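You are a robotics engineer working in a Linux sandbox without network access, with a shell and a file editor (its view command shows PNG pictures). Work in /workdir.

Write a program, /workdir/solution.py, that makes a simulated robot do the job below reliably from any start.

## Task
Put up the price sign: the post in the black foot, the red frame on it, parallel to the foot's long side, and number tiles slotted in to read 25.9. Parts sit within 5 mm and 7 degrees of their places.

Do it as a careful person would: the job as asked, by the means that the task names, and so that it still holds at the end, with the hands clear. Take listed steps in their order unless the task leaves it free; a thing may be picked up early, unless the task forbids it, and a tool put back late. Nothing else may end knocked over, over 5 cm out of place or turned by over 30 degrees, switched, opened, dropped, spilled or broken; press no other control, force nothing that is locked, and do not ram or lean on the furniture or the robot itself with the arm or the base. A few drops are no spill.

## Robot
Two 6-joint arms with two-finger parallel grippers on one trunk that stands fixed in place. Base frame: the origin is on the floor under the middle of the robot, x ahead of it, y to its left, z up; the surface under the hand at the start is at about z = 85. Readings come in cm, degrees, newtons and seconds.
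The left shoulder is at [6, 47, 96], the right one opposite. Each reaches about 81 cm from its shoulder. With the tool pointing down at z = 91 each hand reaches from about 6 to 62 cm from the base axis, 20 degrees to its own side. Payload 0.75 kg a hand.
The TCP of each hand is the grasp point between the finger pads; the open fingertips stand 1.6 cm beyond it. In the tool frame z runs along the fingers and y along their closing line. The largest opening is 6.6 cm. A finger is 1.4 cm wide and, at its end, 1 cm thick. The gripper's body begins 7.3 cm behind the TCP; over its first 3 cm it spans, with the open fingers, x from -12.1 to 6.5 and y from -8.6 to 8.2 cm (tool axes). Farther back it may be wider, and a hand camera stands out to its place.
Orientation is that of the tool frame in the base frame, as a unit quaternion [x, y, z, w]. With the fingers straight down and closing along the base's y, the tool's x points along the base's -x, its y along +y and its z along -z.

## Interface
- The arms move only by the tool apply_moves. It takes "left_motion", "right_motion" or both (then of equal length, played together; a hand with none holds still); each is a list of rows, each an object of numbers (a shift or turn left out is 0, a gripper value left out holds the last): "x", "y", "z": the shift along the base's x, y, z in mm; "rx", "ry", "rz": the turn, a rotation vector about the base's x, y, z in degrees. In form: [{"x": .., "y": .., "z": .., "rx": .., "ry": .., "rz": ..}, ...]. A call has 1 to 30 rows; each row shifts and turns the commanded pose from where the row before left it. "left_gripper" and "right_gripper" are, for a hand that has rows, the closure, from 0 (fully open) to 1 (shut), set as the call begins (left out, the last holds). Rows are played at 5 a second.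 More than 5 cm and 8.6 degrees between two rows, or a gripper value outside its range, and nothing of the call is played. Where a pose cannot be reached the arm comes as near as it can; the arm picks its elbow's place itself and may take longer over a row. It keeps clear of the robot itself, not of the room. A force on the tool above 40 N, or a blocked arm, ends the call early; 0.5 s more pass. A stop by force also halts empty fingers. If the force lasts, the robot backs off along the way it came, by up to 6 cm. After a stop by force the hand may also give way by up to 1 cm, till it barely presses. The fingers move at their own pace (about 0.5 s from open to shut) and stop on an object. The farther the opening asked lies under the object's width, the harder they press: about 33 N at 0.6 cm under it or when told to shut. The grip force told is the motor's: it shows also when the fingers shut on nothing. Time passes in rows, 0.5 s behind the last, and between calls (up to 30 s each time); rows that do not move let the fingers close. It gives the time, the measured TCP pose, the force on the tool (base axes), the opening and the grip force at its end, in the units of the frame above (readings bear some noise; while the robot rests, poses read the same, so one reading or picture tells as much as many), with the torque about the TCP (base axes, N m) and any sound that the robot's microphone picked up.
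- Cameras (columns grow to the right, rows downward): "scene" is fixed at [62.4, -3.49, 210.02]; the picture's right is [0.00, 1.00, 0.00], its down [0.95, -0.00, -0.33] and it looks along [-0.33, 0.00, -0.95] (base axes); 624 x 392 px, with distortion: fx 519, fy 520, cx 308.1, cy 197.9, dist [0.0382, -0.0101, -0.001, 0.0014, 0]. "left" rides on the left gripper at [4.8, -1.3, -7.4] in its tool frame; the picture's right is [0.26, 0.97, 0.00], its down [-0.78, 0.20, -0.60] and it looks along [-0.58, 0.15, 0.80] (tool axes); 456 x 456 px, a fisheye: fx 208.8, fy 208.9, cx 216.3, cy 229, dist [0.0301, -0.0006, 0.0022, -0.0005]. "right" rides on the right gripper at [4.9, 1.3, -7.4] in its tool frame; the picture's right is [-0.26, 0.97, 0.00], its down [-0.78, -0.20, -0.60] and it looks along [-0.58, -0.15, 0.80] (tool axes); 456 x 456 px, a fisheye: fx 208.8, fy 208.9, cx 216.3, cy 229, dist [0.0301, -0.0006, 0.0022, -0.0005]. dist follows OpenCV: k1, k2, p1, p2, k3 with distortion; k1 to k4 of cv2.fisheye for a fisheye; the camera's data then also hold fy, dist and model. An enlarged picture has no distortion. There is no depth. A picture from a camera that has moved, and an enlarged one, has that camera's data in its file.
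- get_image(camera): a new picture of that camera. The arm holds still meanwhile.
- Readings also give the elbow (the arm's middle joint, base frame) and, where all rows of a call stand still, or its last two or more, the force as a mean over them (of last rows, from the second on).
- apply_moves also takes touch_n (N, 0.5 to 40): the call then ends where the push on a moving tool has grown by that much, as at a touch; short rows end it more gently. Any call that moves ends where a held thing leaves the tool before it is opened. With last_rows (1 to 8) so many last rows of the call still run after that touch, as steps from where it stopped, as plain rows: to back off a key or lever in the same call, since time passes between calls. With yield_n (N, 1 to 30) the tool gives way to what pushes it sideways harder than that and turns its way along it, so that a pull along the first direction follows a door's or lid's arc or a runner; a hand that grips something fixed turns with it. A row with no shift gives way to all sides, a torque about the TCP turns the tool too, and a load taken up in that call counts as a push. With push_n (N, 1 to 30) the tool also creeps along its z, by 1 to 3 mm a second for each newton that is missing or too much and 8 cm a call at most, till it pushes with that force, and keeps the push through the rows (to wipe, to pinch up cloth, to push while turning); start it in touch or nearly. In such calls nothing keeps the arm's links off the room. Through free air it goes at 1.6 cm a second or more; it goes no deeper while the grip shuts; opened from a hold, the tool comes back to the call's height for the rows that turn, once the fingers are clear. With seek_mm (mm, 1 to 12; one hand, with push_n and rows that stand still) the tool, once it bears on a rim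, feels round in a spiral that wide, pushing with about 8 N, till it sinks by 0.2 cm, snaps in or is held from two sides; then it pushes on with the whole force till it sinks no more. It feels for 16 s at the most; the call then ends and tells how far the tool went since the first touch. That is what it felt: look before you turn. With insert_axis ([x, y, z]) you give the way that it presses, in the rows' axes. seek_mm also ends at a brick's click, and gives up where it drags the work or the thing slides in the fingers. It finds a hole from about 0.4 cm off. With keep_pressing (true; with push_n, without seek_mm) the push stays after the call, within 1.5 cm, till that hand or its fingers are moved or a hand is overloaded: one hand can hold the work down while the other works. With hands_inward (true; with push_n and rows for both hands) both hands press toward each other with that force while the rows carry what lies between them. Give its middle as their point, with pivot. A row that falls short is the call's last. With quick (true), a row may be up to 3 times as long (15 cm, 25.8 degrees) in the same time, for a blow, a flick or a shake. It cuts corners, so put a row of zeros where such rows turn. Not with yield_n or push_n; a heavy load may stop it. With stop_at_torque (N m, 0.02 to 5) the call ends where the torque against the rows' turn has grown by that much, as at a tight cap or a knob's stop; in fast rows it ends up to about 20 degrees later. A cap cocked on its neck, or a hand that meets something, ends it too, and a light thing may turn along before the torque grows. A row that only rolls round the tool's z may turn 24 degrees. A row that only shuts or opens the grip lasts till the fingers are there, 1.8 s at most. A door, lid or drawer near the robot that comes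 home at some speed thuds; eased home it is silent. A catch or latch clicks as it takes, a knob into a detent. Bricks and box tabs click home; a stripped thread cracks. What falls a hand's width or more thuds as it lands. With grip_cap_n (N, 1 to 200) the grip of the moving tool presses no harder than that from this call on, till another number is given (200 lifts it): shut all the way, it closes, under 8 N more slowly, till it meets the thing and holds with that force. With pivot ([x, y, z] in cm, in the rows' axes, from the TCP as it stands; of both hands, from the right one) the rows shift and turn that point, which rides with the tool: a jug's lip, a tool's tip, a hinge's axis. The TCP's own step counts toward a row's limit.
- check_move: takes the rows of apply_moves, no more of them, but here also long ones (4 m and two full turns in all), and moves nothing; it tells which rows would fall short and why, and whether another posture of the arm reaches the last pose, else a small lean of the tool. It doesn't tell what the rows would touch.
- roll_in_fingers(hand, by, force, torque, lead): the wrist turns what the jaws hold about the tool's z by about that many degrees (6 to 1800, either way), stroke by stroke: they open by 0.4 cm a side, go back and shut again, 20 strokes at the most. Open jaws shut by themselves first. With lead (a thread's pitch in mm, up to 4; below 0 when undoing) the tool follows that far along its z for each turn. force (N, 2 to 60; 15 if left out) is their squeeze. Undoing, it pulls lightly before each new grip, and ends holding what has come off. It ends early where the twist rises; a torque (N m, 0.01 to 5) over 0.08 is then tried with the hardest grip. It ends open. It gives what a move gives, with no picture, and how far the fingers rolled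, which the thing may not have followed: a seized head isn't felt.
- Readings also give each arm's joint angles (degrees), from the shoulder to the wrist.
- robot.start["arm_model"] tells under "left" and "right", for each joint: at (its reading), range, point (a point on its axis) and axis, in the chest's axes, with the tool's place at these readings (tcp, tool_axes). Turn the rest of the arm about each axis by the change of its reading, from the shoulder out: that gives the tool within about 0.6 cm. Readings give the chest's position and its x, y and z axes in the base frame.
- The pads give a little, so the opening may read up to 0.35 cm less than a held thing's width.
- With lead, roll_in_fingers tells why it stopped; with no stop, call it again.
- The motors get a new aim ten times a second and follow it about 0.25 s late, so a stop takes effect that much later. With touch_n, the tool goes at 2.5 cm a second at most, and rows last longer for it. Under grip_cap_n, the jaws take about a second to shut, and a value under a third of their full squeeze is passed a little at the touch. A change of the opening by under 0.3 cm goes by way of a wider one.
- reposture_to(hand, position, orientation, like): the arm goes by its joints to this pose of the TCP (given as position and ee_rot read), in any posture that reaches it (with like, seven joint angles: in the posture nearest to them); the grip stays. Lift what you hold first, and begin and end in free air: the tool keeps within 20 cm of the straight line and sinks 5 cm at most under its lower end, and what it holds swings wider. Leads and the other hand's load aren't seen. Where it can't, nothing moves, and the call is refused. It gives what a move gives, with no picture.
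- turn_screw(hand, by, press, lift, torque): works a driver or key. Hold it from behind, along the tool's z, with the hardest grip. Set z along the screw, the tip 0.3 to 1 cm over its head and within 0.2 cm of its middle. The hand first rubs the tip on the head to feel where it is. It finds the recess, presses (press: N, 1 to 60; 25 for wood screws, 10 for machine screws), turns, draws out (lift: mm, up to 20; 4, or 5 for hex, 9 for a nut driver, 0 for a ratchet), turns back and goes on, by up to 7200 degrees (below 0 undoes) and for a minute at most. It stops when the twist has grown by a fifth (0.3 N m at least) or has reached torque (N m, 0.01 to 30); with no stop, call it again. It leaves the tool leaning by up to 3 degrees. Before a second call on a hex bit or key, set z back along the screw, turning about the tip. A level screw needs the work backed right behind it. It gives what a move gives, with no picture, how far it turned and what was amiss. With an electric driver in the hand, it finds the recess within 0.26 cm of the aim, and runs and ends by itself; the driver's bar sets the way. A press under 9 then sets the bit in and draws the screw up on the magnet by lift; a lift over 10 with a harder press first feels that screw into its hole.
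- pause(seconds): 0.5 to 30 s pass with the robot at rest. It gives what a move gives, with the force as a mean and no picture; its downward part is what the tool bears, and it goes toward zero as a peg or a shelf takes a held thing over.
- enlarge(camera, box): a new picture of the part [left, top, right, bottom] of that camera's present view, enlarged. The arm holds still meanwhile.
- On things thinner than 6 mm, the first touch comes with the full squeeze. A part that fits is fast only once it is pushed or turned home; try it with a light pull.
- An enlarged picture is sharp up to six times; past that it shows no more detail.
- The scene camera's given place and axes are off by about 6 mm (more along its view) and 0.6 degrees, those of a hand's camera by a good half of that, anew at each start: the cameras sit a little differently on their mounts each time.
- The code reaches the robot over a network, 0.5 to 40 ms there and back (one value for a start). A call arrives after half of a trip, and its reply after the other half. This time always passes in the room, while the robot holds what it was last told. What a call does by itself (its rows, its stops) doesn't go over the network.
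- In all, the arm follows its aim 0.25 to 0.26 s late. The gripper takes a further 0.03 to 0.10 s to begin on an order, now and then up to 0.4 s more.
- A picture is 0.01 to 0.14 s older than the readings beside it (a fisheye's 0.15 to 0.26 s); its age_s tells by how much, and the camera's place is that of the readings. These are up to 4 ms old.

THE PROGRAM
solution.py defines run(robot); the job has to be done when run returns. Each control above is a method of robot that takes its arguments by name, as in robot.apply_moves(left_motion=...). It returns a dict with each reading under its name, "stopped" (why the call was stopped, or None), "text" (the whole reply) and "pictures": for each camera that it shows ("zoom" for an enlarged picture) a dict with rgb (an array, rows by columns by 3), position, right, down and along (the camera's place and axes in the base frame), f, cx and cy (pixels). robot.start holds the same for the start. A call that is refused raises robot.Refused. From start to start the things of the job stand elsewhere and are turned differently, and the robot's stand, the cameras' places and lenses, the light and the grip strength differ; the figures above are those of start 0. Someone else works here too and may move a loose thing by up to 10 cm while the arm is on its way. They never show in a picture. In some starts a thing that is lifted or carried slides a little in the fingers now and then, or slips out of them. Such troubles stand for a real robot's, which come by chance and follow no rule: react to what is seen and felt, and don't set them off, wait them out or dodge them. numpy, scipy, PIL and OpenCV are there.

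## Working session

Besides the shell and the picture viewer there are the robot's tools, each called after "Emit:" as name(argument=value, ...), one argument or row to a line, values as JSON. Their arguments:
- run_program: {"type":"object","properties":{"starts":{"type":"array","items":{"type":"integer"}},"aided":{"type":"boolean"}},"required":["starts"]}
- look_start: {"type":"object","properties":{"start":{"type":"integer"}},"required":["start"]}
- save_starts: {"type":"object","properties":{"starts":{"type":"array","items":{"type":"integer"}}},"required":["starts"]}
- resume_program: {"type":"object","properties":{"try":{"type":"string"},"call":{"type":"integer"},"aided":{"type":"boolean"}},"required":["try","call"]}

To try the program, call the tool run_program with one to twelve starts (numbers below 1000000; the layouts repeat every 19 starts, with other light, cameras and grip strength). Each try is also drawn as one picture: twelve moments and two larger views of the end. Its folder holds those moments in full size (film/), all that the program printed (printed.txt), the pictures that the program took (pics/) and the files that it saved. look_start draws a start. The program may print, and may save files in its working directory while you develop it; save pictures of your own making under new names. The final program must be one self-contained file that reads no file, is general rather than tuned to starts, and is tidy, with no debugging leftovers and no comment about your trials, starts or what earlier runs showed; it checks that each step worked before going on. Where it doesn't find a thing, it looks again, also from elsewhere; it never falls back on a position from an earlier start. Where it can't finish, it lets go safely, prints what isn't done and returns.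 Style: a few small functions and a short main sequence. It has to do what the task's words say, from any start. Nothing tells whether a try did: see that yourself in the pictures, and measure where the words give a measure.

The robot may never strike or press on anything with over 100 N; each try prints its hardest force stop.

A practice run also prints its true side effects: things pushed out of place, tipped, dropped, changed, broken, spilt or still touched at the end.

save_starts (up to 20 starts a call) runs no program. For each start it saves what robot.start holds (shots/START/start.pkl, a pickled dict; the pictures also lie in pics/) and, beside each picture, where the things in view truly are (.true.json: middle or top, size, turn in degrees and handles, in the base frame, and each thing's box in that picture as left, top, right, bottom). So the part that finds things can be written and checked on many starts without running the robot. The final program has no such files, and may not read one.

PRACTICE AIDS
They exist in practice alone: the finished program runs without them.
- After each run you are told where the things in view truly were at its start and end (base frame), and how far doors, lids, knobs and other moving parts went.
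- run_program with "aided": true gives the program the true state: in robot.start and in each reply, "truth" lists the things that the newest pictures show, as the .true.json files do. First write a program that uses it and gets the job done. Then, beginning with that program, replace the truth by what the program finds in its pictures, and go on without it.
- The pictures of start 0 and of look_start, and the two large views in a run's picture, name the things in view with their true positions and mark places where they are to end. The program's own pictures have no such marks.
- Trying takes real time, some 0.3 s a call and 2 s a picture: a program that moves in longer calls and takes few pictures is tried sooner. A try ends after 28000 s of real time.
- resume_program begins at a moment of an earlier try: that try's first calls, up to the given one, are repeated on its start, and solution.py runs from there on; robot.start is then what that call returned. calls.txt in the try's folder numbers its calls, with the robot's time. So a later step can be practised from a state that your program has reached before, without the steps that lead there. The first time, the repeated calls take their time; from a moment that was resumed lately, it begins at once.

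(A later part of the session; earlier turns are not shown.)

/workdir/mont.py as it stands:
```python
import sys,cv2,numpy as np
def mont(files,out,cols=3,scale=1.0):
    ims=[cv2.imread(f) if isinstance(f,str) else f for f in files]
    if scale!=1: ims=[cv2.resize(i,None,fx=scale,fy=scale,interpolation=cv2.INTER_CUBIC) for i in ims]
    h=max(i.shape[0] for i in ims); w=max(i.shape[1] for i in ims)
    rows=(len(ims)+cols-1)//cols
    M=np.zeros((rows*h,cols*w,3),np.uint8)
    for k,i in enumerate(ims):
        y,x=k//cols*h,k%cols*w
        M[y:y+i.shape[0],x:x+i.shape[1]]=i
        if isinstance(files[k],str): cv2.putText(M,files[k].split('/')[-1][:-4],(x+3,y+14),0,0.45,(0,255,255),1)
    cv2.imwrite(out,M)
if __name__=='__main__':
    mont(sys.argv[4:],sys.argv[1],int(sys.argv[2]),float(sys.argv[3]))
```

```bash
cd /workdir && P=runs/053_start405/pics && python mont.py tmp/slip.jpg 4 0.55 $P/140_left.png $P/141_zoom.png $P/147_left.png $P/148_zoom.png $P/161_scene.png $P/164_zoom.png $P/168_left.png $P/171_scene.png; cat src/f_bench.py src/d_arm.py
```

```text
# ---------------------------------------------------------------- what is known of the bench, and looking at it

SLIP = [0.6, 0.015, 0.6, 0.6, 4, 0.5]  # how far a held part may have moved in the fingers
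GREAT_SLIP = [1.2, 0.015, 1.2, 0.6, 20, 0.5]  # the same, after a knock
PLAY = {POST: [0, 0, 0, 1.1, 1.1, 0], FRAME: [0, 0, 0, 1, 1, 2.5]}  # how far a part may lean in its seat
STRAY = [0.7, 0.3, 0.7, 4, 4, 4]  # how far a fallen part may be from resting flat where it was seen
NO_MATCH = 0.45  # the share of a part's edges that a picture may show by chance
NOWHERE = Body("nowhere", pose=shift(z=-1e3))  # carries a part that is lost


class Bench:
    """The arms and the parts, as far as they are known.

    bare is the free patch of the bench, digits are the price's tiles, facing is the frame's turn on the foot,
    errand holds the seats that the part in hand may go to and the one that it came from, and fallen holds the parts
    that have slipped from a hand and may rest askew on something.
    """

    def __init__(self, robot):
        self.arms, self.scene = [Arm(robot, "left"), Arm(robot, "right")], Camera(robot, "scene")
        self.foot, self.frame, self.holder = Body("foot", FOOT), Body("frame", FRAME), Body("holder", HOLDER)
        self.post = Body("post", POST, self.holder, shift(*POST_POCKET, 0.6))
        self.tiles = [Body("tile", TILE, self.holder, shift(x, y, 0.6)) for x, y in POCKETS]
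        self.parts = [self.foot, self.frame, self.holder, self.post, *self.tiles]
        self.bodies = self.parts + self.arms[0].bodies + self.arms[1].bodies
        self.bare, self.digits, self.facing, self.errand, self.setbacks = None, [], 0, None, 0
        self.fallen, self.scene.home, self.random = set(), self.scene.pose, np.random.default_rng(0)

    def on(self, *bases):
        return [part for part in self.parts if part.rides_on(bases)]

    def standing(self):
        """The parts that rest on the bench itself."""
        return [part for part in self.parts if part.parent is None]

    def in_place(self, part):
        return part.root is self.foot and part.home is not None

    def loose(self, base):
        """The play of the parts on a base; the post stands upright till it bears the frame."""
        if lies(base) or base in self.fallen:
            return {base: STRAY}
        return {part: PLAY[part.shape] for part in (self.post, self.frame) if self.post.root is self.frame.root is base}

    def whims(self, size):
        """Random extra costs, so that after a setback other ways are tried."""
        return self.random.uniform(0, 0.1 * self.setbacks, size)

    def other(self, arm):
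        return self.arms[arm is self.arms[0]]


def calibrate(arm):
    """Find how the hand's camera sits, by the open fingers before two backgrounds."""
    camera, tips = arm.camera, apply(arm.hand.world, [[0.3, -4, 0], [0.3, 4, 0]])
    pictures = [camera.first, camera.whole(), camera.zoom(around(tips, 1.8))]
    brightest = np.maximum(pictures[0].rgb, pictures[1].rgb)
    outlines = Picture({**camera.first.data, "rgb": np.maximum(brightest, 0.3 * np.percentile(brightest, 90))}, camera)
    best_fit([outlines], arm.fingers, {camera: [0.3, 0.3, 0.3, 0.35, 0.35, 0.35]}, arm.fingers)
    fit(pictures, arm.fingers, {camera: [0.1, 0.1, 0.1, 0.2, 0.2, 0.2]}, search=False)


def park(arm):
    """Tuck the hand in before its shoulder, out of the scene camera's way."""
    side = np.sign(arm.shoulder[1, 3])
    goal = shift(19, 49 * side, 112) @ tool(90 * side, 0)
    if misfit(arm.hand.world, goal) > 4:
        arm.travel(goal)


def guesses(bench, whole, root):
    """The poses to try for a part: where it was last seen, then where its colours put it, lying or upright."""
    last, stands = root.pose, root is not bench.post
    if bench.bare and (stands or lies(root)):
        yield last
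    for rest in ([LYING[root.shape]] if bench.bare and root.shape in LYING else []) + [np.eye(4)] * stands:
        root.pose = likely_pose(whole, root, bench.on(root), rest, bench.bare)
        yield turned_round(root) if bench.bare and root.pose[:3, 0] @ last[:3, 0] < 0 else root.pose


def find(bench, whole, root):
    """Find a part, with what it carries, on the bench in a camera's picture; tell how well it matches."""
    bodies, before = bench.on(root), poses_of([root, bench.scene])
    found = [(NO_MATCH, before)]
    for root.pose in guesses(bench, whole, root):
        close = whole.camera.zoom(corners_of(bodies, 4.5))
        free = {root: STRAY if lies(root) else [1, 1, 0, 0, 0, 4], bench.scene: [0, 0, 1.5, 0, 0, 0]}
        share = best_fit([close], bodies, free, bench.bodies)
        if lies(root) and min(gap_between(root, other) for other in bench.standing() if other is not root) < -0.35:
            share = -1.0
        elif root is bench.frame and lies(root):
            tell_sides(close, root)
        for root.pose in [root.pose] if bench.bare else [root.pose, turned_round(root)]:
            found.append(((share + agreement([close], [root], bench.bodies)) / 2, poses_of(free)))
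        restore(before)
        if found[-1][0] > 0.9:
            break
    return keep_best(found)


def overview(bench, arm, roots):
    """A picture from a hand over the bench, with the hand placed by the parts that ride on the roots."""
    arm.travel(shift(27, arm.shoulder[1, 3] / 3, 113) @ tool(0, 20))
    arm.rest()
    picture = arm.camera.whole()
    if roots and best_fit([picture], bench.on(*roots), {arm.hand: arm.doubt()}, bench.bodies) < NO_MATCH:
        arm.hand.pose = np.eye(4)
    return picture


def search(bench, whole, roots):
    """Look for parts in the scene's picture and, while a match is poor, from each free hand over the bench."""
    found = {root: [(find(bench, whole, root), poses_of([root]))] for root in roots}
    for arm in bench.arms:
        poor = [root for root in roots if keep_best(found[root]) < 0.78]
        if poor and not arm.held:
            near = overview(bench, arm, [root for root in bench.standing() if root not in poor])
            for root in poor:
                found[root].append((find(bench, near, root), poses_of([root])))
            arm.hand.pose = np.eye(4)
            park(arm)
    if missing := [root.name for root in roots if keep_best(found[root]) <= NO_MATCH]:
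        raise Trouble(f"the {missing[0]} is not found")


def tell_sides(picture, frame):
    """Tell which way round the frame lies, by its inner edges and by the currency sign."""
    found, ends = [], (np.eye(4), shift(z=7.7) @ turn(y=180))
    for frame.pose in [pose @ end for pose in (frame.pose, turned_round(frame)) for end in ends]:
        best_fit([picture], [frame], {frame: STRAY}, [], tries=3)
        face_is_right = shows_yen(picture, frame) == (frame.pose[2, 1] < 0)
        found.append((agreement([picture], [frame], inner=True) + face_is_right, poses_of([frame])))
    keep_best(found)


def turned_round(part):
    """The pose in which a part, or the holder's set of tiles, covers the same ground end for end."""
    return part.pose @ shift(x=3.8 * (part.shape is HOLDER)) @ turn(z=180)


def survey(bench):
    """With the arms aside, find everything that stands on the bench."""
    for arm in bench.arms:
        park(arm)
    whole = bench.scene.whole()
    search(bench, whole, bench.standing())
    bench.bare = bench.bare or bare_patch(whole, corners_of(bench.parts))


def locate(bench, arm, base):
    """Correct the arm's hand by a whole picture of the base and what lies round it."""
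    picture, free = arm.camera.whole(), {arm.hand: arm.doubt(), **bench.loose(base)}
    expected = poses_of(free)
    if best_fit([picture], bench.on(base), free, bench.bodies, 7, bench.on(*bench.standing())) < 0.5:
        restore(expected)
        if bench.setbacks > 1:
            arm.forget()
        raise Trouble(f"the {base.name} is not where it was")
    return picture


def look(bench, arm, base, focus):
    """Locate the hand, then refine it by a close picture of the focus, which is returned."""
    arm.rest()
    pictures = [locate(bench, arm, base), arm.camera.zoom(focus)]
    fit(pictures, bench.on(base), {arm.hand: arm.doubt(), **bench.loose(base)}, bench.bodies, search=False)
    return pictures[-1]


def look_at_load(bench, arm, seat):
    """Find with both hands' cameras how the held part lies to its seat."""
    watcher, part, base = bench.other(arm), arm.held, bench.on(seat.root)
    watcher.rest()
    arm.rest()
    pictures = [locate(bench, watcher, seat.root), arm.camera.whole()]
    hand, grip = {arm.hand: arm.doubt()}, {arm.grip: SLIP}
    expected, found = poses_of([arm.hand, arm.grip]), []
    for steps in ([(pictures, [*base, part, *arm.fingers], hand)],
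                  [(pictures, [*base, *arm.fingers], hand), (pictures, [part], grip)],
                  [(pictures[1:], [part], grip), (pictures, [*base, part, *arm.fingers], hand)]):
        restore(expected)
        for step in steps:
            fit(*step, bench.bodies)
        fit(pictures, [*base, part], hand | grip, bench.bodies, search=False)
        found.append((min(agreement(pictures, bodies, bench.bodies) for bodies in (base, [part])), poses_of(expected)))
        if found[-1][0] > 0.75:
            break
    keep_best(found)
    focus = np.vstack([around(apply(seat.world, [0, 0, seat.depth]), 3.5), corners_of([part], 0.5)])
    pictures += [watcher.camera.zoom(focus), arm.camera.zoom(focus)]
    free = hand | grip | {watcher.hand: watcher.doubt()} | bench.loose(seat.root)
    fit(pictures, [*base, part], free, bench.bodies, search=False)
    for slip, judges, needed in ((SLIP, pictures[2:3], 0.85), (GREAT_SLIP, pictures, 0.7)):
        if agreement(judges, [part], bench.bodies) < needed:
            best_fit(pictures, [part], {arm.grip: slip}, bench.bodies, tries=8)
            arm.grip.home = in_plane(arm.grip.pose)
            fit(pictures, [*base, part], free, bench.bodies, search=False)


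def in_plane(pose):
    """What is left of a pose in the hand once it is confined to the plane between the pads."""
    return from_vector(to_vector(pose) * [1, 0, 1, 0, 1, 0])


# ---------------------------------------------------------------- the arms

UPPER_ARM, FOREARM, WRIST_TO_TCP, FULL_OPENING = 30.58, 30.0, 20.0, 6.6
LIMITS = np.array([[-170, -80, 18, -171, 5, -171], [170, 79, 160, 171, 121, 171]])
FRICTION = np.array([0.3, 0.65, 0.4, 0.2, 0.25, 0.3])  # degrees by which friction holds each joint back
ERRORS = np.array([1.2, 0.6, 0.6, 3.5, 2, 2.5] + [0.7, 0.7, 0.3] + [0.2, 0.2, 0.3, 0.4, 0.4, 0.4])  # joints, base, tool
SCATTER = np.array([0.3, 0.3, 0.3, 0.6, 0.6, 0.6])  # what those errors leave unexplained
EASE = (1, 0.8, 0.6, 0.42, 0.28, 0.17, 0.09, 0.04, 0.01, 0, 0)
TRAVEL_HEIGHT = 107.5  # above everything on the bench


class Trouble(Exception):
    """A step did not work."""


def tool(heading, tilt):
    """Fingers down, raised by tilt towards the heading; the camera is on the side that they point away from."""
    return turn(z=heading) @ turn(y=180 - tilt)


def forward(joints):
    """The tool's pose from the shoulder, for swing, lean and elbow, then the wrist's roll, bend and spin."""
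    swing, lean, elbow, roll, bend, spin = joints
    return (turn(z=swing) @ turn(y=lean) @ shift(z=UPPER_ARM) @ turn(y=elbow) @ shift(z=FOREARM)
            @ turn(z=roll) @ turn(y=bend) @ turn(z=spin) @ shift(z=WRIST_TO_TCP))


def wrist_of(poses):
    return poses[..., :3, 3] - WRIST_TO_TCP * poses[..., :3, 2]


def backward(poses, least_elbow=0.0):
    """The joint angles for one or many tool poses from the shoulder; the arm points at what is too far for it."""
    x, y, z = wrist_of(poses).T
    cosine = (x * x + y * y + z * z - UPPER_ARM ** 2 - FOREARM ** 2) / (2 * UPPER_ARM * FOREARM)
    elbow = np.arccos(np.clip(cosine, -1, np.cos(np.radians(least_elbow))))
    lean = np.arctan2(np.hypot(x, y), z) - np.arctan2(FOREARM * np.sin(elbow), UPPER_ARM + FOREARM * np.cos(elbow))
    swing = np.arctan2(y, x)
    m = Rotation.from_euler("ZY", np.stack([swing, lean + elbow], -1)).inv().as_matrix() @ poses[..., :3, :3]
    return np.degrees(np.stack([swing, lean, elbow, np.arctan2(m[..., 1, 2], m[..., 0, 2]),
                                np.arccos(np.clip(m[..., 2, 2], -1, 1)), np.arctan2(m[..., 2, 1], -m[..., 2, 0])], -1))


def finger_poses(opening):
    return [shift(x=0.3) @ turn(z=angle) @ shift(y=max(opening, 0.0) / 2) for angle in (0, 180)]


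def misfit(pose, goal):
    """How far a pose is from a goal, in cm; height counts less, and a degree as 0.05 cm."""
    return np.linalg.norm(np.r_[(pose - goal)[:3, 3] * [1, 1, 0.3], 0.05 * to_vector(inverse(goal) @ pose)[3:]])


def camera_pose(data):
    pose = shift(*data["position"])
    pose[:3, :3] = Rotation.from_matrix(np.array([data["right"], data["down"], data["along"]]).T).as_matrix()
    return pose


def zoom_box(picture, points):
    """The box of a whole picture whose enlargement shows the points."""
    local = apply(inverse(picture.camera.world), points)
    flat = np.clip(local[:, :2] / np.maximum(local[:, 2:], 0.1), -1.7, 1.7)
    half = max(np.ptp(flat, axis=0).max() / 2, picture.size[0] / picture.focal[0] / 12)
    middle = (flat.min(axis=0) + flat.max(axis=0)) / 2
    pixels = picture.project(np.array([[*(middle + half * np.array(signs)), 1]
                                       for signs in itertools.product((-1, 1), (-1, 1))]))
    low = np.clip([pixels[:2, 0].max(), pixels[::2, 1].max()], 0, picture.size - 30)
    high = np.clip([pixels[2:, 0].min(), pixels[1::2, 1].min()], low + 30, picture.size)
    return [int(value) for value in (*low, *high)]


class Camera(Body):
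    """A camera whose place, on its parent, can be corrected by fitting."""

    def __init__(self, robot, name, parent=None):
        super().__init__(name, pose=camera_pose(robot.start["pictures"][name]))
        self.ride_on(parent)
        self.robot, self.first = robot, Picture(robot.start["pictures"][name], self)

    def whole(self):
        return Picture(self.robot.get_image(camera=self.name)["pictures"][self.name], self)

    def zoom(self, points):
        return Picture(self.robot.enlarge(camera=self.name, box=zoom_box(self.first, points))["pictures"]["zoom"], self)


class Arm:
    """An arm that learns the errors of its readings.

    model is the tool as the joints and the learnt errors give it, hand is the tool as the camera last found it,
    and grip carries what is held.
    """

    def __init__(self, robot, side):
        self.robot, self.side = robot, side
        self.shoulder = shift(6, 47 if side == "left" else -47, 96)
        self.model = Body("model")
        self.hand = Body("hand", PALM, self.model, home=np.eye(4))
        self.grip = Body("grip", None, self.hand)
        self.fingers = [Body("finger", FINGER, self.hand) for _ in range(2)]
        self.bodies, self.held, self.width = [self.hand, *self.fingers], None, 0.0
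        self.forget()
        self.read(robot.start)
        self.aims, self.way = self.joints, np.zeros(6)
        self.camera = Camera(robot, side, self.hand)

    def read(self, reply):
        pose = shift(*reply[self.side + "_position"])
        pose[:3, :3] = Rotation.from_quat(reply[self.side + "_ee_rot"]).as_matrix()
        self.joints, self.opening = backward(inverse(self.shoulder) @ pose), reply[self.side + "_gripper_width"]
        self.model.pose = self.pose_at(self.joints, self.errors)
        for finger, finger_pose in zip(self.fingers, finger_poses(self.opening)):
            finger.pose = finger_pose

    def pose_at(self, joints, errors):
        return shift(*errors[6:9]) @ self.shoulder @ forward(joints + errors[:6]) @ from_vector(errors[9:])

    def from_shoulder(self, poses):
        return (inverse(shift(*self.errors[6:9]) @ self.shoulder) @ np.asarray(poses)
                @ inverse(from_vector(self.errors[9:]) @ self.hand.pose))

    def joints_for(self, poses):
        return backward(self.from_shoulder(poses), LIMITS[0, 2] + 4) - self.errors[:6]

    def slopes(self):
        """How the hand moves, in its own axes, with each of the errors."""
        return np.array([to_vector(inverse(self.model.pose) @ self.pose_at(self.joints, self.errors + nudge)) / 0.01
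                         for nudge in 0.01 * np.eye(len(ERRORS))]).T

    def doubt(self):
        """The covariance of the hand's pose, in its own axes."""
        slopes = self.slopes()
        return slopes @ self.covariance @ slopes.T + np.diag(SCATTER ** 2)

    def learn(self):
        """Put what the camera has found, if it has looked, down to the errors (a Kalman step)."""
        miss, slopes = to_vector(self.hand.pose), self.slopes()
        if miss.any():
            gain = self.covariance @ slopes.T @ inverse(self.doubt())
            self.errors = self.errors + gain @ miss
            self.covariance = self.covariance - gain @ slopes @ self.covariance
            self.model.pose, self.hand.pose = self.pose_at(self.joints, self.errors), np.eye(4)

    def forget(self):
        """Take nothing as known about the errors."""
        self.errors, self.covariance, self.hand.pose = np.zeros(len(ERRORS)), np.diag(ERRORS ** 2), np.eye(4)

    def strain(self, poses):
        """0 for hand poses that are easy, 1 at the edge of what the arm does well."""
        span = np.linalg.norm(wrist_of(self.from_shoulder(poses)), axis=-1)
        swing, lean, _, roll, bend, spin = self.joints_for(poses).T
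        return np.max([0 * span, (span - 50) / 8.3, (32 - span) / 10, (lean - 60) / 17, (35 - bend) / 20,
                       (bend - 100) / 18.5, (np.abs(roll) - 110) / 55, (np.abs(spin) - 130) / 35,
                       (np.abs(swing) - 75) / 20], axis=0)

    def play(self, path, stride=4.0):
        """Lead the joints' aims along a path and let the arm come to rest."""
        rows = []
        for aims in np.clip(path, *LIMITS):
            start, end = forward(self.aims), forward(aims)
            step = np.r_[(end - start)[:3, 3], to_vector(end @ inverse(start))[3:]]
            count = int(max(np.linalg.norm(step[:3]) / stride, np.linalg.norm(step[3:]) / 8)) + 1
            row = np.r_[10 * step[:3], step[3:]] / count
            rows += [dict(zip(("x", "y", "z", "rx", "ry", "rz"), row.tolist()))] * count
            self.aims, self.way = aims, np.clip(self.way + wrap(aims - self.aims) / FRICTION, -1, 1)
        rows += [{"x": 0.0}] * 2
        for first in range(0, len(rows), 30):
            if reason := self.send(motion=rows[first:first + 30]):
                raise Trouble(f"the {self.side} arm stopped: {reason}")

    def send(self, **orders):
        """Give the arm its orders; tell why it stopped, if it did."""
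        reply = self.robot.apply_moves(**{f"{self.side}_{name}": order for name, order in orders.items()})
        self.read(reply)
        reason = reply["stopped"] or ("out of reach" if "out of reach" in reply["text"] else None)
        if reason:
            self.aims = self.joints
        return reason

    def rest(self):
        """Wait till the arm has stopped creeping."""
        for _ in range(8):
            before = self.model.pose
            self.read(self.robot.pause(seconds=0.5))
            if np.linalg.norm((self.model.pose - before)[:3, 3]) < 0.06:
                break

    def set_opening(self, opening):
        self.send(motion=[{"x": 0.0}] * 3, gripper=float(np.clip(1 - opening / FULL_OPENING, 0, 1)))

    def grips_well(self):
        """Whether the fingers stand as far apart as the part is wide, less the pads' give."""
        return abs(self.opening - self.width + 0.1) < 0.25

    def raised(self, joints, height):
        """The joint angles that lift hand and load above a height, drawn in as far as the reach asks."""
        corners = apply(inverse(self.hand.world), corners_of(self.bodies + ([self.held] if self.held else [])))
        for _ in range(2):
            pose = self.pose_at(joints, self.errors) @ self.hand.pose
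            pose = shift(z=max(0.0, height - apply(pose, corners)[:, 2].min())) @ pose
            wrist = wrist_of(self.from_shoulder(pose))
            excess = max(0.0, np.hypot(*wrist[:2]) - np.sqrt(max(58.5 ** 2 - wrist[2] ** 2, 400)))
            change = wrap(self.joints_for(shift(*(-excess * unit(wrist[:2]))) @ pose) - joints)
            joints = np.clip(joints + change, LIMITS[0] + 2, LIMITS[1] - 2)
        return joints

    def route(self, goal, height=TRAVEL_HEIGHT):
        """The joint angles along a way to the goal that keeps above a height, with the wrist going straight."""
        ends = self.raised(self.joints, height), self.raised(self.joints_for(goal), height)
        way = np.linspace(*ends, int(np.abs(ends[1] - ends[0]).max() / 5) + 2)
        for joints, wrist in zip(way, np.linspace(*(wrist_of(forward(end)) for end in ends), len(way))):
            joints[:3] = backward(shift(*wrist) @ shift(z=WRIST_TO_TCP))[:3]
        return [*(self.raised(joints, height) for joints in way), self.joints_for(goal)]

    def straight_route(self, goal, height):
        """A route on which the load goes straight and turns about one axis, unless the wrist would have to flip."""
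        start, grasp = self.held.world, inverse(self.held.world) @ self.hand.world
        end = goal @ inverse(grasp)
        short = to_vector(inverse(start) @ end)[3:]
        for rotation in (short, short - 360 * unit(short)):
            poses = [shift(*(share * (end - start)[:3, 3])) @ start @ turn(*(share * rotation)) @ grasp
                     for share in np.linspace(0, 1, int(np.linalg.norm(rotation) / 4) + 16)]
            way = [self.raised(joints, height) for joints in self.joints_for(poses)]
            if np.abs(np.diff(way, axis=0)).max() < 25:
                return [*way, self.joints_for(goal)]
        return self.route(goal, height)

    def travel(self, goal):
        self.learn()
        self.play(self.route(goal), stride=2.0 if self.held else 4.0)

    def carry(self, goal, height):
        self.learn()
        self.play(self.straight_route(goal, height), stride=2.0)

    def lead(self, way):
        """By how much the joints' aims have to lead them once they move the given way."""
        return wrap(self.aims - self.joints) + (way - self.way) * FRICTION

    def come_down(self, goal, rise=1.0, within=0.2, tries=8):
        """Come down on a goal nearby from rise above it, again and again till it is met.

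        Each joint takes a run-up the same way, so friction holds it back alike and a miss can be added to its aim.
        """
        path = self.joints_for([shift(z=rise * part) @ goal for part in EASE])
        way = np.where(wrap(path[-1] - path[0]) < 0, -1, 1)
        run_up = [path[0] - part * way * (2 * FRICTION + 0.4) for part in (1, 1, 0.6, 0.3)]
        lead, gap = self.lead(way), np.inf
        for _ in range(tries):
            self.lift(max(0.0, goal[2, 3] + rise - self.hand.world[2, 3]), stride=1.0)
            self.play(np.vstack([run_up, path]) + lead, stride=2.0)
            if misfit(self.hand.world, goal) < within:
                break
            last, gap = gap, np.linalg.norm((self.hand.world - goal)[:3, 3])
            if (self.hand.world - goal)[2, 3] > 1.5 or gap > max(0.7, 0.7 * last):
                raise Trouble(f"something is in the way of the {self.side} hand")
            lead += 0.8 * wrap(path[-1] - self.joints)

    def follow(self, poses):
        """Lead the hand from where it is through the poses; joints that turn back first take up their friction."""
        path = self.joints_for([self.hand.world, *poses])
        change = wrap(path[:3][-1] - path[0])
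        self.play(path + self.lead(np.where(np.abs(change) > 0.1, np.sign(change), self.way)))

    def lift(self, height, stride=0.5):
        """Move the hand straight up, or down."""
        count = int(np.ceil(abs(height) / stride))
        if count:
            self.follow([shift(z=height * (k + 1) / count) @ self.hand.world for k in range(count)])

    def sink(self, height):
        """Lower the hand till something stops it, about height below, and take the pressure off; tell what is left."""
        floor, lag = self.hand.world[2, 3] - height, 0.0
        while height > -0.6 and lag < 1.8:
            step, start = np.clip(height + 0.1, 0.4, 1.2), height
            self.lift(-step, stride=0.25)
            height = self.hand.world[2, 3] - floor
            lag += step - (start - height)
            if start - height < 0.15 and (lag > 0.8 or height < 0.3):
                break
        self.play([backward(shift(z=max(lag, 0.0)) @ forward(self.aims))])
        return height
```

View /workdir/tmp/slip.jpg

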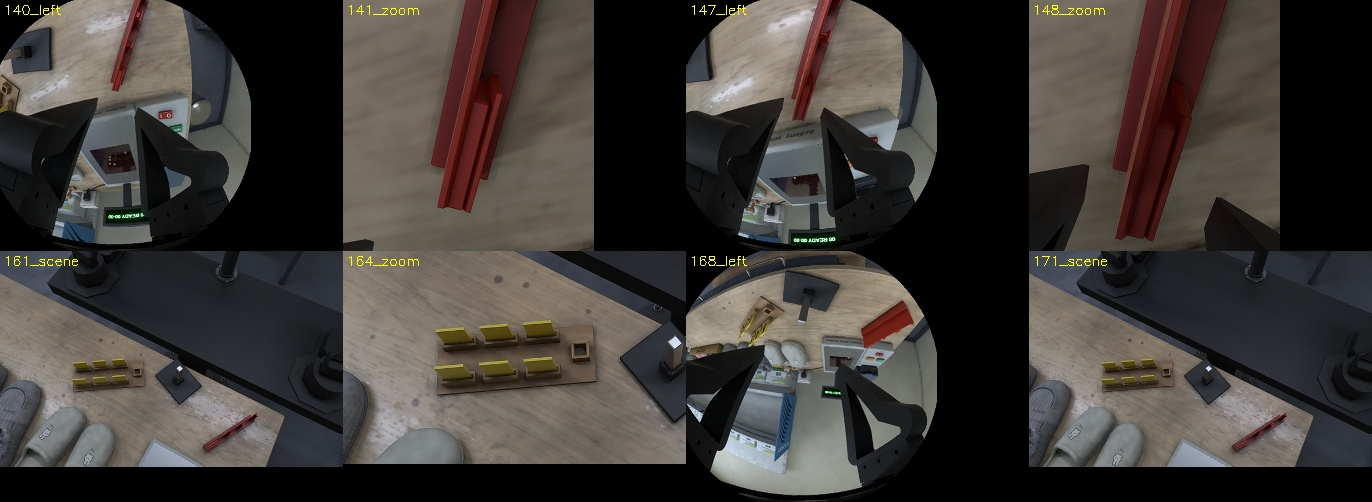

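Emit:
run_program(
  starts=[410,411,412,413,414,415,416,417,418],
)

```text
start 410: the program ran to its end; ended at 638 s after 316 calls; force stops 0; side effects: none; picture: runs/054_start410/film.png
truly, at the start (base frame, cm): sign foot middle [45.9, -7.1, 86.9], turned 97.0 degrees; sign post middle [51.8, -23.3, 91.1], turned -106.0 degrees; price frame middle [47.0, 13.7, 88.8], turned 149.0 degrees; number two tile middle [44.0, -39.7, 88.9], turned -106.0 degrees; number five tile middle [52.9, -29.4, 88.9], turned -106.0 degrees; number nine tile middle [49.4, -41.3, 88.9], turned -106.0 degrees; number eight tile middle [47.5, -27.8, 88.9], turned -106.0 degrees; number one tile middle [45.8, -33.8, 88.9], turned -106.0 degrees; tile holder middle [49.0, -32.7, 86.2], turned -106.0 degrees; number four tile middle [51.1, -35.4, 88.9], turned -106.0 degrees; power switch middle [62.7, 15.5, 90.0], turned to 10.0 degrees (shut -10.0, open 10.0); clear key middle [67.5, 13.0, 89.9], slid to -0.0 (shut 0.0, open 0.3); print key middle [67.5, 18.0, 89.9], slid to -0.0 (shut 0.0, open 0.3)
truly, at the end (base frame, cm): sign foot middle [45.9, -7.1, 86.9], turned 97.0 degrees; sign post middle [45.9, -7.1, 91.7], turned -174.0 degrees; price frame middle [45.9, -7.2, 98.6], turned -84.0 degrees; number two tile middle [45.5, -3.9, 101.1], turned -84.0 degrees; number five tile middle [46.0, -8.3, 101.1], turned -84.0 degrees; number nine tile middle [46.6, -13.4, 101.1], turned -84.0 degrees; number one tile middle [45.5, -33.8, 88.9], turned -106.0 degrees; number four tile middle [50.9, -35.3, 88.9], turned -106.0 degrees; number eight tile middle [47.3, -27.8, 88.9], turned -106.0 degrees; tile holder middle [48.8, -32.6, 86.2], turned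 -106.0 degrees
truly, parts that move: power switch turns from -10 (shut) to 10 (open) degrees: 10 at the start, 10 to 10 on the way, 10 at the end; clear key slides from 0 (shut) to 3 (open) mm: -0 at the start, -0 to -0 on the way, -0 at the end; print key slides from 0 (shut) to 3 (open) mm: -0 at the start, -0 to -0 on the way, -0 at the end; left bench drawer slides from 0 (shut) to 380 (open) mm: 0 at the start, 0 to 0 on the way, 0 at the end; printer lid turns from 0 (shut) to 105 (open) degrees: -0 at the start, -0 to -0 on the way, -0 at the end; right bench drawer slides from 0 (shut) to 380 (open) mm: 0 at the start, 0 to 0 on the way, 0 at the end

start 411: the program ran to its end; ended at 624 s after 299 calls; force stops 0; side effects: none; picture: runs/054_start411/film.png
truly, at the start (base frame, cm): sign foot middle [41.6, -8.3, 86.9], turned -101.0 degrees; sign post middle [54.0, -26.1, 91.1], turned -96.0 degrees; price frame middle [45.9, 6.0, 88.8], turned -179.0 degrees; number two tile middle [49.5, -43.8, 88.9], turned -96.0 degrees; number five tile middle [56.2, -32.0, 88.9], turned -96.0 degrees; number nine tile middle [55.0, -44.3, 88.9], turned -96.0 degrees; power switch middle [62.7, 10.5, 90.0], turned to 10.0 degrees (shut -10.0, open 10.0); clear key middle [67.5, 8.0, 89.9], slid to -0.0 (shut 0.0, open 0.3); print key middle [67.5, 13.0, 89.9], slid to -0.0 (shut 0.0, open 0.3)
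truly, at the end (base frame, cm): sign foot middle [41.6, -8.3, 86.9], turned -101.0 degrees; sign post middle [41.6, -8.3, 91.7], turned -11.0 degrees; price frame middle [41.6, -8.3, 98.6], turned -101.0 degrees; number two tile middle [42.2, -5.1, 101.1], turned -101.0 degrees; number five tile middle [41.4, -9.4, 101.1], turned -101.0 degrees; number nine tile middle [40.4, -14.4, 101.1], turned -101.0 degrees; number one tile middle [49.9, -37.6, 88.9], turned -96.0 degrees; number eight tile middle [50.5, -31.4, 88.9], turned -96.0 degrees; number four tile middle [55.5, -38.1, 88.9], turned -95.0 degrees; tile holder middle [52.9, -35.9, 86.2], turned -96.0 degrees
truly, parts that move: power switch turns from -10 (shut) to 10 (open) degrees: 10 at the start, 10 to 10 on the way, 10 at the end; clear key slides from 0 (shut) to 3 (open) mm: -0 at the start, -0 to -0 on the way, -0 at the end; print key slides from 0 (shut) to 3 (open) mm: -0 at the start, -0 to -0 on the way, -0 at the end; left bench drawer slides from 0 (shut) to 380 (open) mm: 0 at the start, 0 to 0 on the way, 0 at the end; printer lid turns from 0 (shut) to 105 (open) degrees: -0 at the start, -0 to -0 on the way, -0 at the end; right bench drawer slides from 0 (shut) to 380 (open) mm: 0 at the start, 0 to 0 on the way, 0 at the end

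start 412: the program ran to its end; ended at 780 s after 378 calls; force stops 0; side effects: none; picture: runs/054_start412/film.png
truly, at the start (base frame, cm): sign foot middle [38.1, 4.7, 86.9], turned 170.0 degrees; sign post middle [35.8, -6.5, 91.1], turned -78.0 degrees; price frame middle [36.6, 22.1, 88.8], turned -45.0 degrees; number two tile middle [36.9, -24.6, 88.9], turned -78.0 degrees; number five tile middle [39.7, -11.3, 88.9], turned -78.0 degrees; number nine tile middle [42.4, -23.5, 88.9], turned -78.0 degrees; number eight tile middle [34.3, -12.5, 88.9], turned -78.0 degrees; number one tile middle [35.6, -18.6, 88.9], turned -78.0 degrees; number four tile middle [41.1, -17.4, 88.9], turned -78.0 degrees; tile holder middle [37.9, -16.0, 86.2], turned -78.0 degrees; power switch middle [52.7, 30.5, 90.0], turned to 10.0 degrees (shut -10.0, open 10.0); clear key middle [57.5, 28.0, 89.9], slid to -0.0 (shut 0.0, open 0.3); print key middle [57.5, 33.0, 89.9], slid to -0.0 (shut 0.0, open 0.3); left bench drawer middle [42.2, -11.2, 69.1], slid to 0.0 (shut 0.0, open 38.0); right-foot cream plush mule middle [67.0, -7.6, 88.8], turned -87.0 degrees; price station middle [66.5, 21.5, 95.7], turned -90.0 degrees
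truly, at the end (base frame, cm): sign foot middle [33.8, 4.5, 86.9], turned -163.0 degrees; sign post middle [33.8, 4.5, 91.7], turned -73.0 degrees; price frame middle [33.8, 4.5, 98.6], turned -164.0 degrees; number two tile middle [36.9, 5.4, 101.1], turned -164.0 degrees; number five tile middle [32.7, 4.1, 101.1], turned -164.0 degrees; number nine tile middle [27.8, 2.7, 101.1], turned -164.0 degrees; number one tile middle [35.5, -18.6, 88.9], turned -78.0 degrees; power switch middle [52.7, 30.5, 90.0], turned to 10.0 degrees (shut -10.0, open 10.0)
truly, parts that move: power switch turns from -10 (shut) to 10 (open) degrees: 10 at the start, 10 to 10 on the way, 10 at the end; clear key slides from 0 (shut) to 3 (open) mm: -0 at the start, -0 to -0 on the way, -0 at the end; print key slides from 0 (shut) to 3 (open) mm: -0 at the start, -0 to -0 on the way, -0 at the end; left bench drawer slides from 0 (shut) to 380 (open) mm: 0 at the start, 0 to 0 on the way, 0 at the end; printer lid turns from 0 (shut) to 105 (open) degrees: -0 at the start, -0 to -0 on the way, -0 at the end; right bench drawer slides from 0 (shut) to 380 (open) mm: 0 at the start, 0 to 0 on the way, 0 at the end
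Setback: the left arm stopped: stopped in row 15 (left hand): the held thing left the tool; the commanded pose is now the measured one

start 413: the program ran to its end; ended at 987 s after 416 calls; force stops 0; side effects: none; picture: runs/054_start413/film.png
truly, at the start (base frame, cm): sign foot middle [49.2, 10.0, 86.9], turned 154.0 degrees; sign post middle [47.4, -5.3, 91.1], turned -105.0 degrees; price frame middle [37.6, 11.6, 88.8], turned 86.0 degrees; number two tile middle [39.9, -21.9, 88.9], turned -105.0 degrees; number five tile middle [48.6, -11.4, 88.9], turned -105.0 degrees; number nine tile middle [45.3, -23.4, 88.9], turned -105.0 degrees; number eight tile middle [43.2, -9.9, 88.9], turned -105.0 degrees; number one tile middle [41.6, -15.9, 88.9], turned -105.0 degrees; power switch middle [62.7, 30.5, 90.0], turned to 10.0 degrees (shut -10.0, open 10.0); tile holder middle [44.8, -14.7, 86.2], turned -105.0 degrees; number four tile middle [47.0, -17.4, 88.9], turned -105.0 degrees; right bench drawer middle [52.2, -58.9, 69.1], slid to 0.0 (shut 0.0, open 38.0); clear key middle [67.5, 28.0, 89.9], slid to -0.0 (shut 0.0, open 0.3); print key middle [67.5, 33.0, 89.9], slid to -0.0 (shut 0.0, open 0.3)
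truly, at the end (base frame, cm): sign foot middle [39.0, 4.0, 86.9], turned 69.0 degrees; sign post middle [39.0, 4.0, 91.7], turned -111.0 degrees; price frame middle [39.0, 3.9, 98.6], turned -111.0 degrees; number two tile middle [40.1, 7.0, 101.1], turned -111.0 degrees; number five tile middle [38.6, 2.9, 101.1], turned -111.0 degrees; number nine tile middle [36.7, -1.9, 101.1], turned -111.0 degrees
truly, parts that move: power switch turns from -10 (shut) to 10 (open) degrees: 10 at the start, 10 to 10 on the way, 10 at the end; right bench drawer slides from 0 (shut) to 380 (open) mm: 0 at the start, 0 to 0 on the way, 0 at the end; clear key slides from 0 (shut) to 3 (open) mm: -0 at the start, -0 to -0 on the way, -0 at the end; print key slides from 0 (shut) to 3 (open) mm: -0 at the start, -0 to -0 on the way, -0 at the end; left bench drawer slides from 0 (shut) to 380 (open) mm: 0 at the start, 0 to 0 on the way, 0 at the end; printer lid turns from 0 (shut) to 105 (open) degrees: -0 at the start, -0 to -0 on the way, -0 at the end
Setback: the left arm stopped: stopped in row 10 (left hand): the held thing left the tool; the commanded pose is now the measured one

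start 414: the program ran to its end; ended at 694 s after 329 calls; force stops 0; side effects: none; picture: runs/054_start414/film.png
truly, at the start (base frame, cm): sign foot middle [43.4, 0.4, 86.9], turned 164.0 degrees; sign post middle [41.4, -12.3, 91.1], turned -82.0 degrees; price frame middle [46.0, 18.8, 88.8], turned -122.0 degrees; number two tile middle [41.1, -30.5, 88.9], turned -82.0 degrees; number five tile middle [44.9, -17.5, 88.9], turned -82.0 degrees; number nine tile middle [46.7, -29.7, 88.9], turned -82.0 degrees; number eight tile middle [39.4, -18.3, 88.9], turned -82.0 degrees; number one tile middle [40.3, -24.4, 88.9], turned -82.0 degrees; number four tile middle [45.8, -23.6, 88.9], turned -82.0 degrees; tile holder middle [42.7, -22.0, 86.2], turned -82.0 degrees; power switch middle [62.7, 25.5, 90.0], turned to 10.0 degrees (shut -10.0, open 10.0); left bench drawer middle [52.2, -16.2, 69.1], slid to 0.0 (shut 0.0, open 38.0)
truly, at the end (base frame, cm): sign foot middle [40.1, -2.5, 86.9], turned -170.0 degrees; sign post middle [40.1, -2.5, 91.7], turned -170.0 degrees; price frame middle [40.1, -2.6, 98.6], turned -170.0 degrees; number two tile middle [43.3, -2.0, 101.1], turned -170.0 degrees; number five tile middle [39.0, -2.7, 101.1], turned -170.0 degrees; number nine tile middle [33.9, -3.7, 101.1], turned -170.0 degrees; number one tile middle [40.2, -24.4, 88.9], turned -82.0 degrees; number eight tile middle [39.3, -18.3, 88.9], turned -82.0 degrees; number four tile middle [45.7, -23.6, 88.9], turned -82.0 degrees
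truly, parts that move: power switch turns from -10 (shut) to 10 (open) degrees: 10 at the start, 10 to 10 on the way, 10 at the end; left bench drawer slides from 0 (shut) to 380 (open) mm: 0 at the start, 0 to 0 on the way, 0 at the end; clear key slides from 0 (shut) to 3 (open) mm: -0 at the start, -0 to -0 on the way, -0 at the end; print key slides from 0 (shut) to 3 (open) mm: -0 at the start, -0 to -0 on the way, -0 at the end; right bench drawer slides from 0 (shut) to 380 (open) mm: 0 at the start, 0 to 0 on the way, 0 at the end

start 415: the program ran to its end; ended at 745 s after 345 calls; force stops 0; side effects: none; picture: runs/054_start415/film.png
truly, at the start (base frame, cm): sign foot middle [49.9, 0.4, 86.9], turned 33.0 degrees; sign post middle [48.8, -17.3, 91.1], turned -98.0 degrees; price frame middle [48.9, 20.1, 88.8], turned 24.0 degrees; number two tile middle [43.4, -34.7, 88.9], turned -98.0 degrees; number five tile middle [50.8, -23.2, 88.9], turned -98.0 degrees; number nine tile middle [49.0, -35.5, 88.9], turned -98.0 degrees; number eight tile middle [45.2, -22.4, 88.9], turned -98.0 degrees; number one tile middle [44.3, -28.6, 88.9], turned -98.0 degrees; tile holder middle [47.4, -27.0, 86.2], turned -98.0 degrees; number four tile middle [49.9, -29.4, 88.9], turned -98.0 degrees; power switch middle [62.7, 20.5, 90.0], turned to 10.0 degrees (shut -10.0, open 10.0); left bench drawer middle [52.2, -21.2, 69.1], slid to 0.0 (shut 0.0, open 38.0); clear key middle [67.5, 18.0, 89.9], slid to -0.0 (shut 0.0, open 0.3)
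truly, at the end (base frame, cm): sign foot middle [44.9, -2.7, 86.9], turned 78.0 degrees; sign post middle [44.9, -2.7, 91.7], turned -12.0 degrees; price frame middle [44.8, -2.7, 98.6], turned -102.0 degrees; number two tile middle [45.5, 0.5, 101.1], turned -102.0 degrees; number five tile middle [44.6, -3.8, 101.1], turned -102.0 degrees; number nine tile middle [43.5, -8.8, 101.1], turned -101.0 degrees; number one tile middle [44.2, -28.5, 88.9], turned -98.0 degrees; number four tile middle [49.7, -29.4, 88.9], turned -98.0 degrees; number eight tile middle [45.1, -22.4, 88.9], turned -99.0 degrees; tile holder middle [47.2, -27.0, 86.2], turned -99.0 degrees
truly, parts that move: power switch turns from -10 (shut) to 10 (open) degrees: 10 at the start, 10 to 10 on the way, 10 at the end; left bench drawer slides from 0 (shut) to 380 (open) mm: 0 at the start, 0 to 0 on the way, 0 at the end; clear key slides from 0 (shut) to 3 (open) mm: -0 at the start, -0 to -0 on the way, -0 at the end; print key slides from 0 (shut) to 3 (open) mm: -0 at the start, -0 to -0 on the way, -0 at the end; printer lid turns from 0 (shut) to 105 (open) degrees: -0 at the start, -0 to -0 on the way, -0 at the end

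start 416: the program ran to its end; ended at 692 s after 319 calls; force stops 0; side effects: none; picture: runs/054_start416/film.png
truly, at the start (base frame, cm): sign foot middle [37.8, 0.6, 86.9], turned -6.0 degrees; sign post middle [44.9, -12.6, 91.1], turned -103.0 degrees; price frame middle [37.1, 14.8, 88.8], turned -177.0 degrees; number two tile middle [38.2, -29.5, 88.9], turned -103.0 degrees; number five tile middle [46.4, -18.7, 88.9], turned -103.0 degrees; number nine tile middle [43.6, -30.8, 88.9], turned -103.0 degrees; power switch middle [52.7, 25.5, 90.0], turned to 10.0 degrees (shut -10.0, open 10.0); number eight tile middle [40.9, -17.4, 88.9], turned -103.0 degrees; clear key middle [57.5, 23.0, 89.9], slid to -0.0 (shut 0.0, open 0.3); print key middle [57.5, 28.0, 89.9], slid to -0.0 (shut 0.0, open 0.3); number one tile middle [39.5, -23.5, 88.9], turned -103.0 degrees; tile holder middle [42.7, -22.2, 86.2], turned -103.0 degrees; right-foot black cat slipper middle [67.0, -68.5, 89.4], turned -88.0 degrees; left-foot black cat slipper middle [67.0, -80.3, 89.4], turned -91.0 degrees; number four tile middle [45.0, -24.7, 88.9], turned -103.0 degrees; right bench drawer middle [42.2, -63.9, 69.1], slid to 0.0 (shut 0.0, open 38.0)
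truly, at the end (base frame, cm): sign foot middle [35.0, -2.2, 86.9], turned 7.0 degrees; sign post middle [35.0, -2.2, 91.7], turned -83.0 degrees; price frame middle [35.0, -2.2, 98.6], turned -173.0 degrees; number two tile middle [38.2, -1.8, 101.1], turned -173.0 degrees; number five tile middle [33.9, -2.4, 101.1], turned -173.0 degrees; number nine tile middle [28.8, -3.0, 101.1], turned -173.0 degrees; number one tile middle [39.2, -23.5, 88.9], turned -103.0 degrees; number four tile middle [44.7, -24.8, 88.9], turned -103.0 degrees
truly, parts that move: power switch turns from -10 (shut) to 10 (open) degrees: 10 at the start, 10 to 10 on the way, 10 at the end; clear key slides from 0 (shut) to 3 (open) mm: -0 at the start, -0 to -0 on the way, -0 at the end; print key slides from 0 (shut) to 3 (open) mm: -0 at the start, -0 to -0 on the way, -0 at the end; right bench drawer slides from 0 (shut) to 380 (open) mm: 0 at the start, 0 to 0 on the way, 0 at the end; left bench drawer slides from 0 (shut) to 380 (open) mm: 0 at the start, 0 to 0 on the way, 0 at the end; printer lid turns from 0 (shut) to 105 (open) degrees: -0 at the start, -0 to -0 on the way, -0 at the end

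start 417: the program ran to its end; ended at 660 s after 313 calls; force stops 0; side effects: none; picture: runs/054_start417/film.png
truly, at the start (base frame, cm): sign foot middle [37.0, 1.0, 86.9], turned -178.0 degrees; sign post middle [37.4, -13.1, 91.1], turned -82.0 degrees; price frame middle [38.7, 25.2, 88.8], turned -162.0 degrees; number two tile middle [37.0, -31.3, 88.9], turned -82.0 degrees; number five tile middle [40.9, -18.2, 88.9], turned -82.0 degrees; number nine tile middle [42.6, -30.5, 88.9], turned -82.0 degrees; number eight tile middle [35.4, -19.0, 88.9], turned -82.0 degrees; number one tile middle [36.2, -25.1, 88.9], turned -82.0 degrees; number four tile middle [41.7, -24.4, 88.9], turned -82.0 degrees; tile holder middle [38.7, -22.8, 86.2], turned -82.0 degrees; power switch middle [52.7, 25.5, 90.0], turned to 10.0 degrees (shut -10.0, open 10.0); clear key middle [57.5, 23.0, 89.9], slid to -0.0 (shut 0.0, open 0.3); left bench drawer middle [42.2, -16.2, 69.1], slid to 0.0 (shut 0.0, open 38.0); print key middle [57.5, 28.0, 89.9], slid to -0.0 (shut 0.0, open 0.3); right-foot cream plush mule middle [67.0, -12.6, 88.8], turned -87.0 degrees
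truly, at the end (base frame, cm): sign foot middle [37.6, -2.6, 86.9], turned -176.0 degrees; sign post middle [37.6, -2.6, 91.7], turned -87.0 degrees; price frame middle [37.6, -2.6, 98.6], turned -177.0 degrees; number two tile middle [40.8, -2.5, 101.1], turned -177.0 degrees; number five tile middle [36.5, -2.7, 101.1], turned -177.0 degrees; number nine tile middle [31.4, -3.0, 101.1], turned -177.0 degrees; number one tile middle [36.1, -25.1, 88.9], turned -82.0 degrees; number four tile middle [41.7, -24.4, 88.9], turned -82.0 degrees; number eight tile middle [35.3, -19.0, 88.9], turned -82.0 degrees; tile holder middle [38.7, -22.8, 86.2], turned -82.0 degrees
truly, parts that move: power switch turns from -10 (shut) to 10 (open) degrees: 10 at the start, 10 to 10 on the way, 10 at the end; clear key slides from 0 (shut) to 3 (open) mm: -0 at the start, -0 to -0 on the way, -0 at the end; left bench drawer slides from 0 (shut) to 380 (open) mm: 0 at the start, 0 to 0 on the way, 0 at the end; print key slides from 0 (shut) to 3 (open) mm: -0 at the start, -0 to -0 on the way, -0 at the end; printer lid turns from 0 (shut) to 105 (open) degrees: -0 at the start, -0 to -0 on the way, -0 at the end

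start 418: the program ran to its end; ended at 616 s after 289 calls; force stops 0; side effects: none; picture: runs/054_start418/film.png
truly, at the start (base frame, cm): sign foot middle [33.4, 2.4, 86.9], turned 90.0 degrees; sign post middle [31.7, -12.1, 91.1], turned -72.0 degrees; price frame middle [36.3, 19.0, 88.8], turned 3.0 degrees; number two tile middle [34.5, -30.1, 88.9], turned -72.0 degrees; number five tile middle [36.0, -16.6, 88.9], turned -72.0 degrees; number nine tile middle [39.8, -28.4, 88.9], turned -72.0 degrees; number eight tile middle [30.7, -18.3, 88.9], turned -72.0 degrees; number one tile middle [32.6, -24.2, 88.9], turned -72.0 degrees; number four tile middle [37.9, -22.5, 88.9], turned -72.0 degrees; tile holder middle [34.7, -21.4, 86.2], turned -72.0 degrees; power switch middle [52.7, 20.5, 90.0], turned to 10.0 degrees (shut -10.0, open 10.0); clear key middle [57.5, 18.0, 89.9], slid to -0.0 (shut 0.0, open 0.3); print key middle [57.5, 23.0, 89.9], slid to -0.0 (shut 0.0, open 0.3); price station middle [66.5, 11.5, 95.7], turned -90.0 degrees; left bench drawer middle [42.2, -21.2, 69.1], slid to 0.0 (shut 0.0, open 38.0); right-foot cream plush mule middle [67.0, -17.6, 88.8], turned -87.0 degrees
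truly, at the end (base frame, cm): sign foot middle [33.4, 2.4, 86.9], turned 90.0 degrees; sign post middle [33.4, 2.4, 91.7], turned -90.0 degrees; price frame middle [33.4, 2.4, 98.6], turned -90.0 degrees; number two tile middle [33.4, 5.6, 101.1], turned -90.0 degrees; number five tile middle [33.3, 1.2, 101.1], turned -90.0 degrees; number nine tile middle [33.4, -3.9, 101.1], turned -89.0 degrees; number one tile middle [32.6, -24.2, 88.9], turned -72.0 degrees; number four tile middle [37.9, -22.5, 88.9], turned -72.0 degrees; number eight tile middle [30.7, -18.3, 88.9], turned -72.0 degrees; tile holder middle [34.6, -21.5, 86.2], turned -72.0 degrees
truly, parts that move: power switch turns from -10 (shut) to 10 (open) degrees: 10 at the start, 10 to 10 on the way, 10 at the end; clear key slides from 0 (shut) to 3 (open) mm: -0 at the start, -0 to -0 on the way, -0 at the end; print key slides from 0 (shut) to 3 (open) mm: -0 at the start, -0 to -0 on the way, -0 at the end; left bench drawer slides from 0 (shut) to 380 (open) mm: 0 at the start, 0 to 0 on the way, 0 at the end; printer lid turns from 0 (shut) to 105 (open) degrees: -0 at the start, -0 to -0 on the way, -0 at the end
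```

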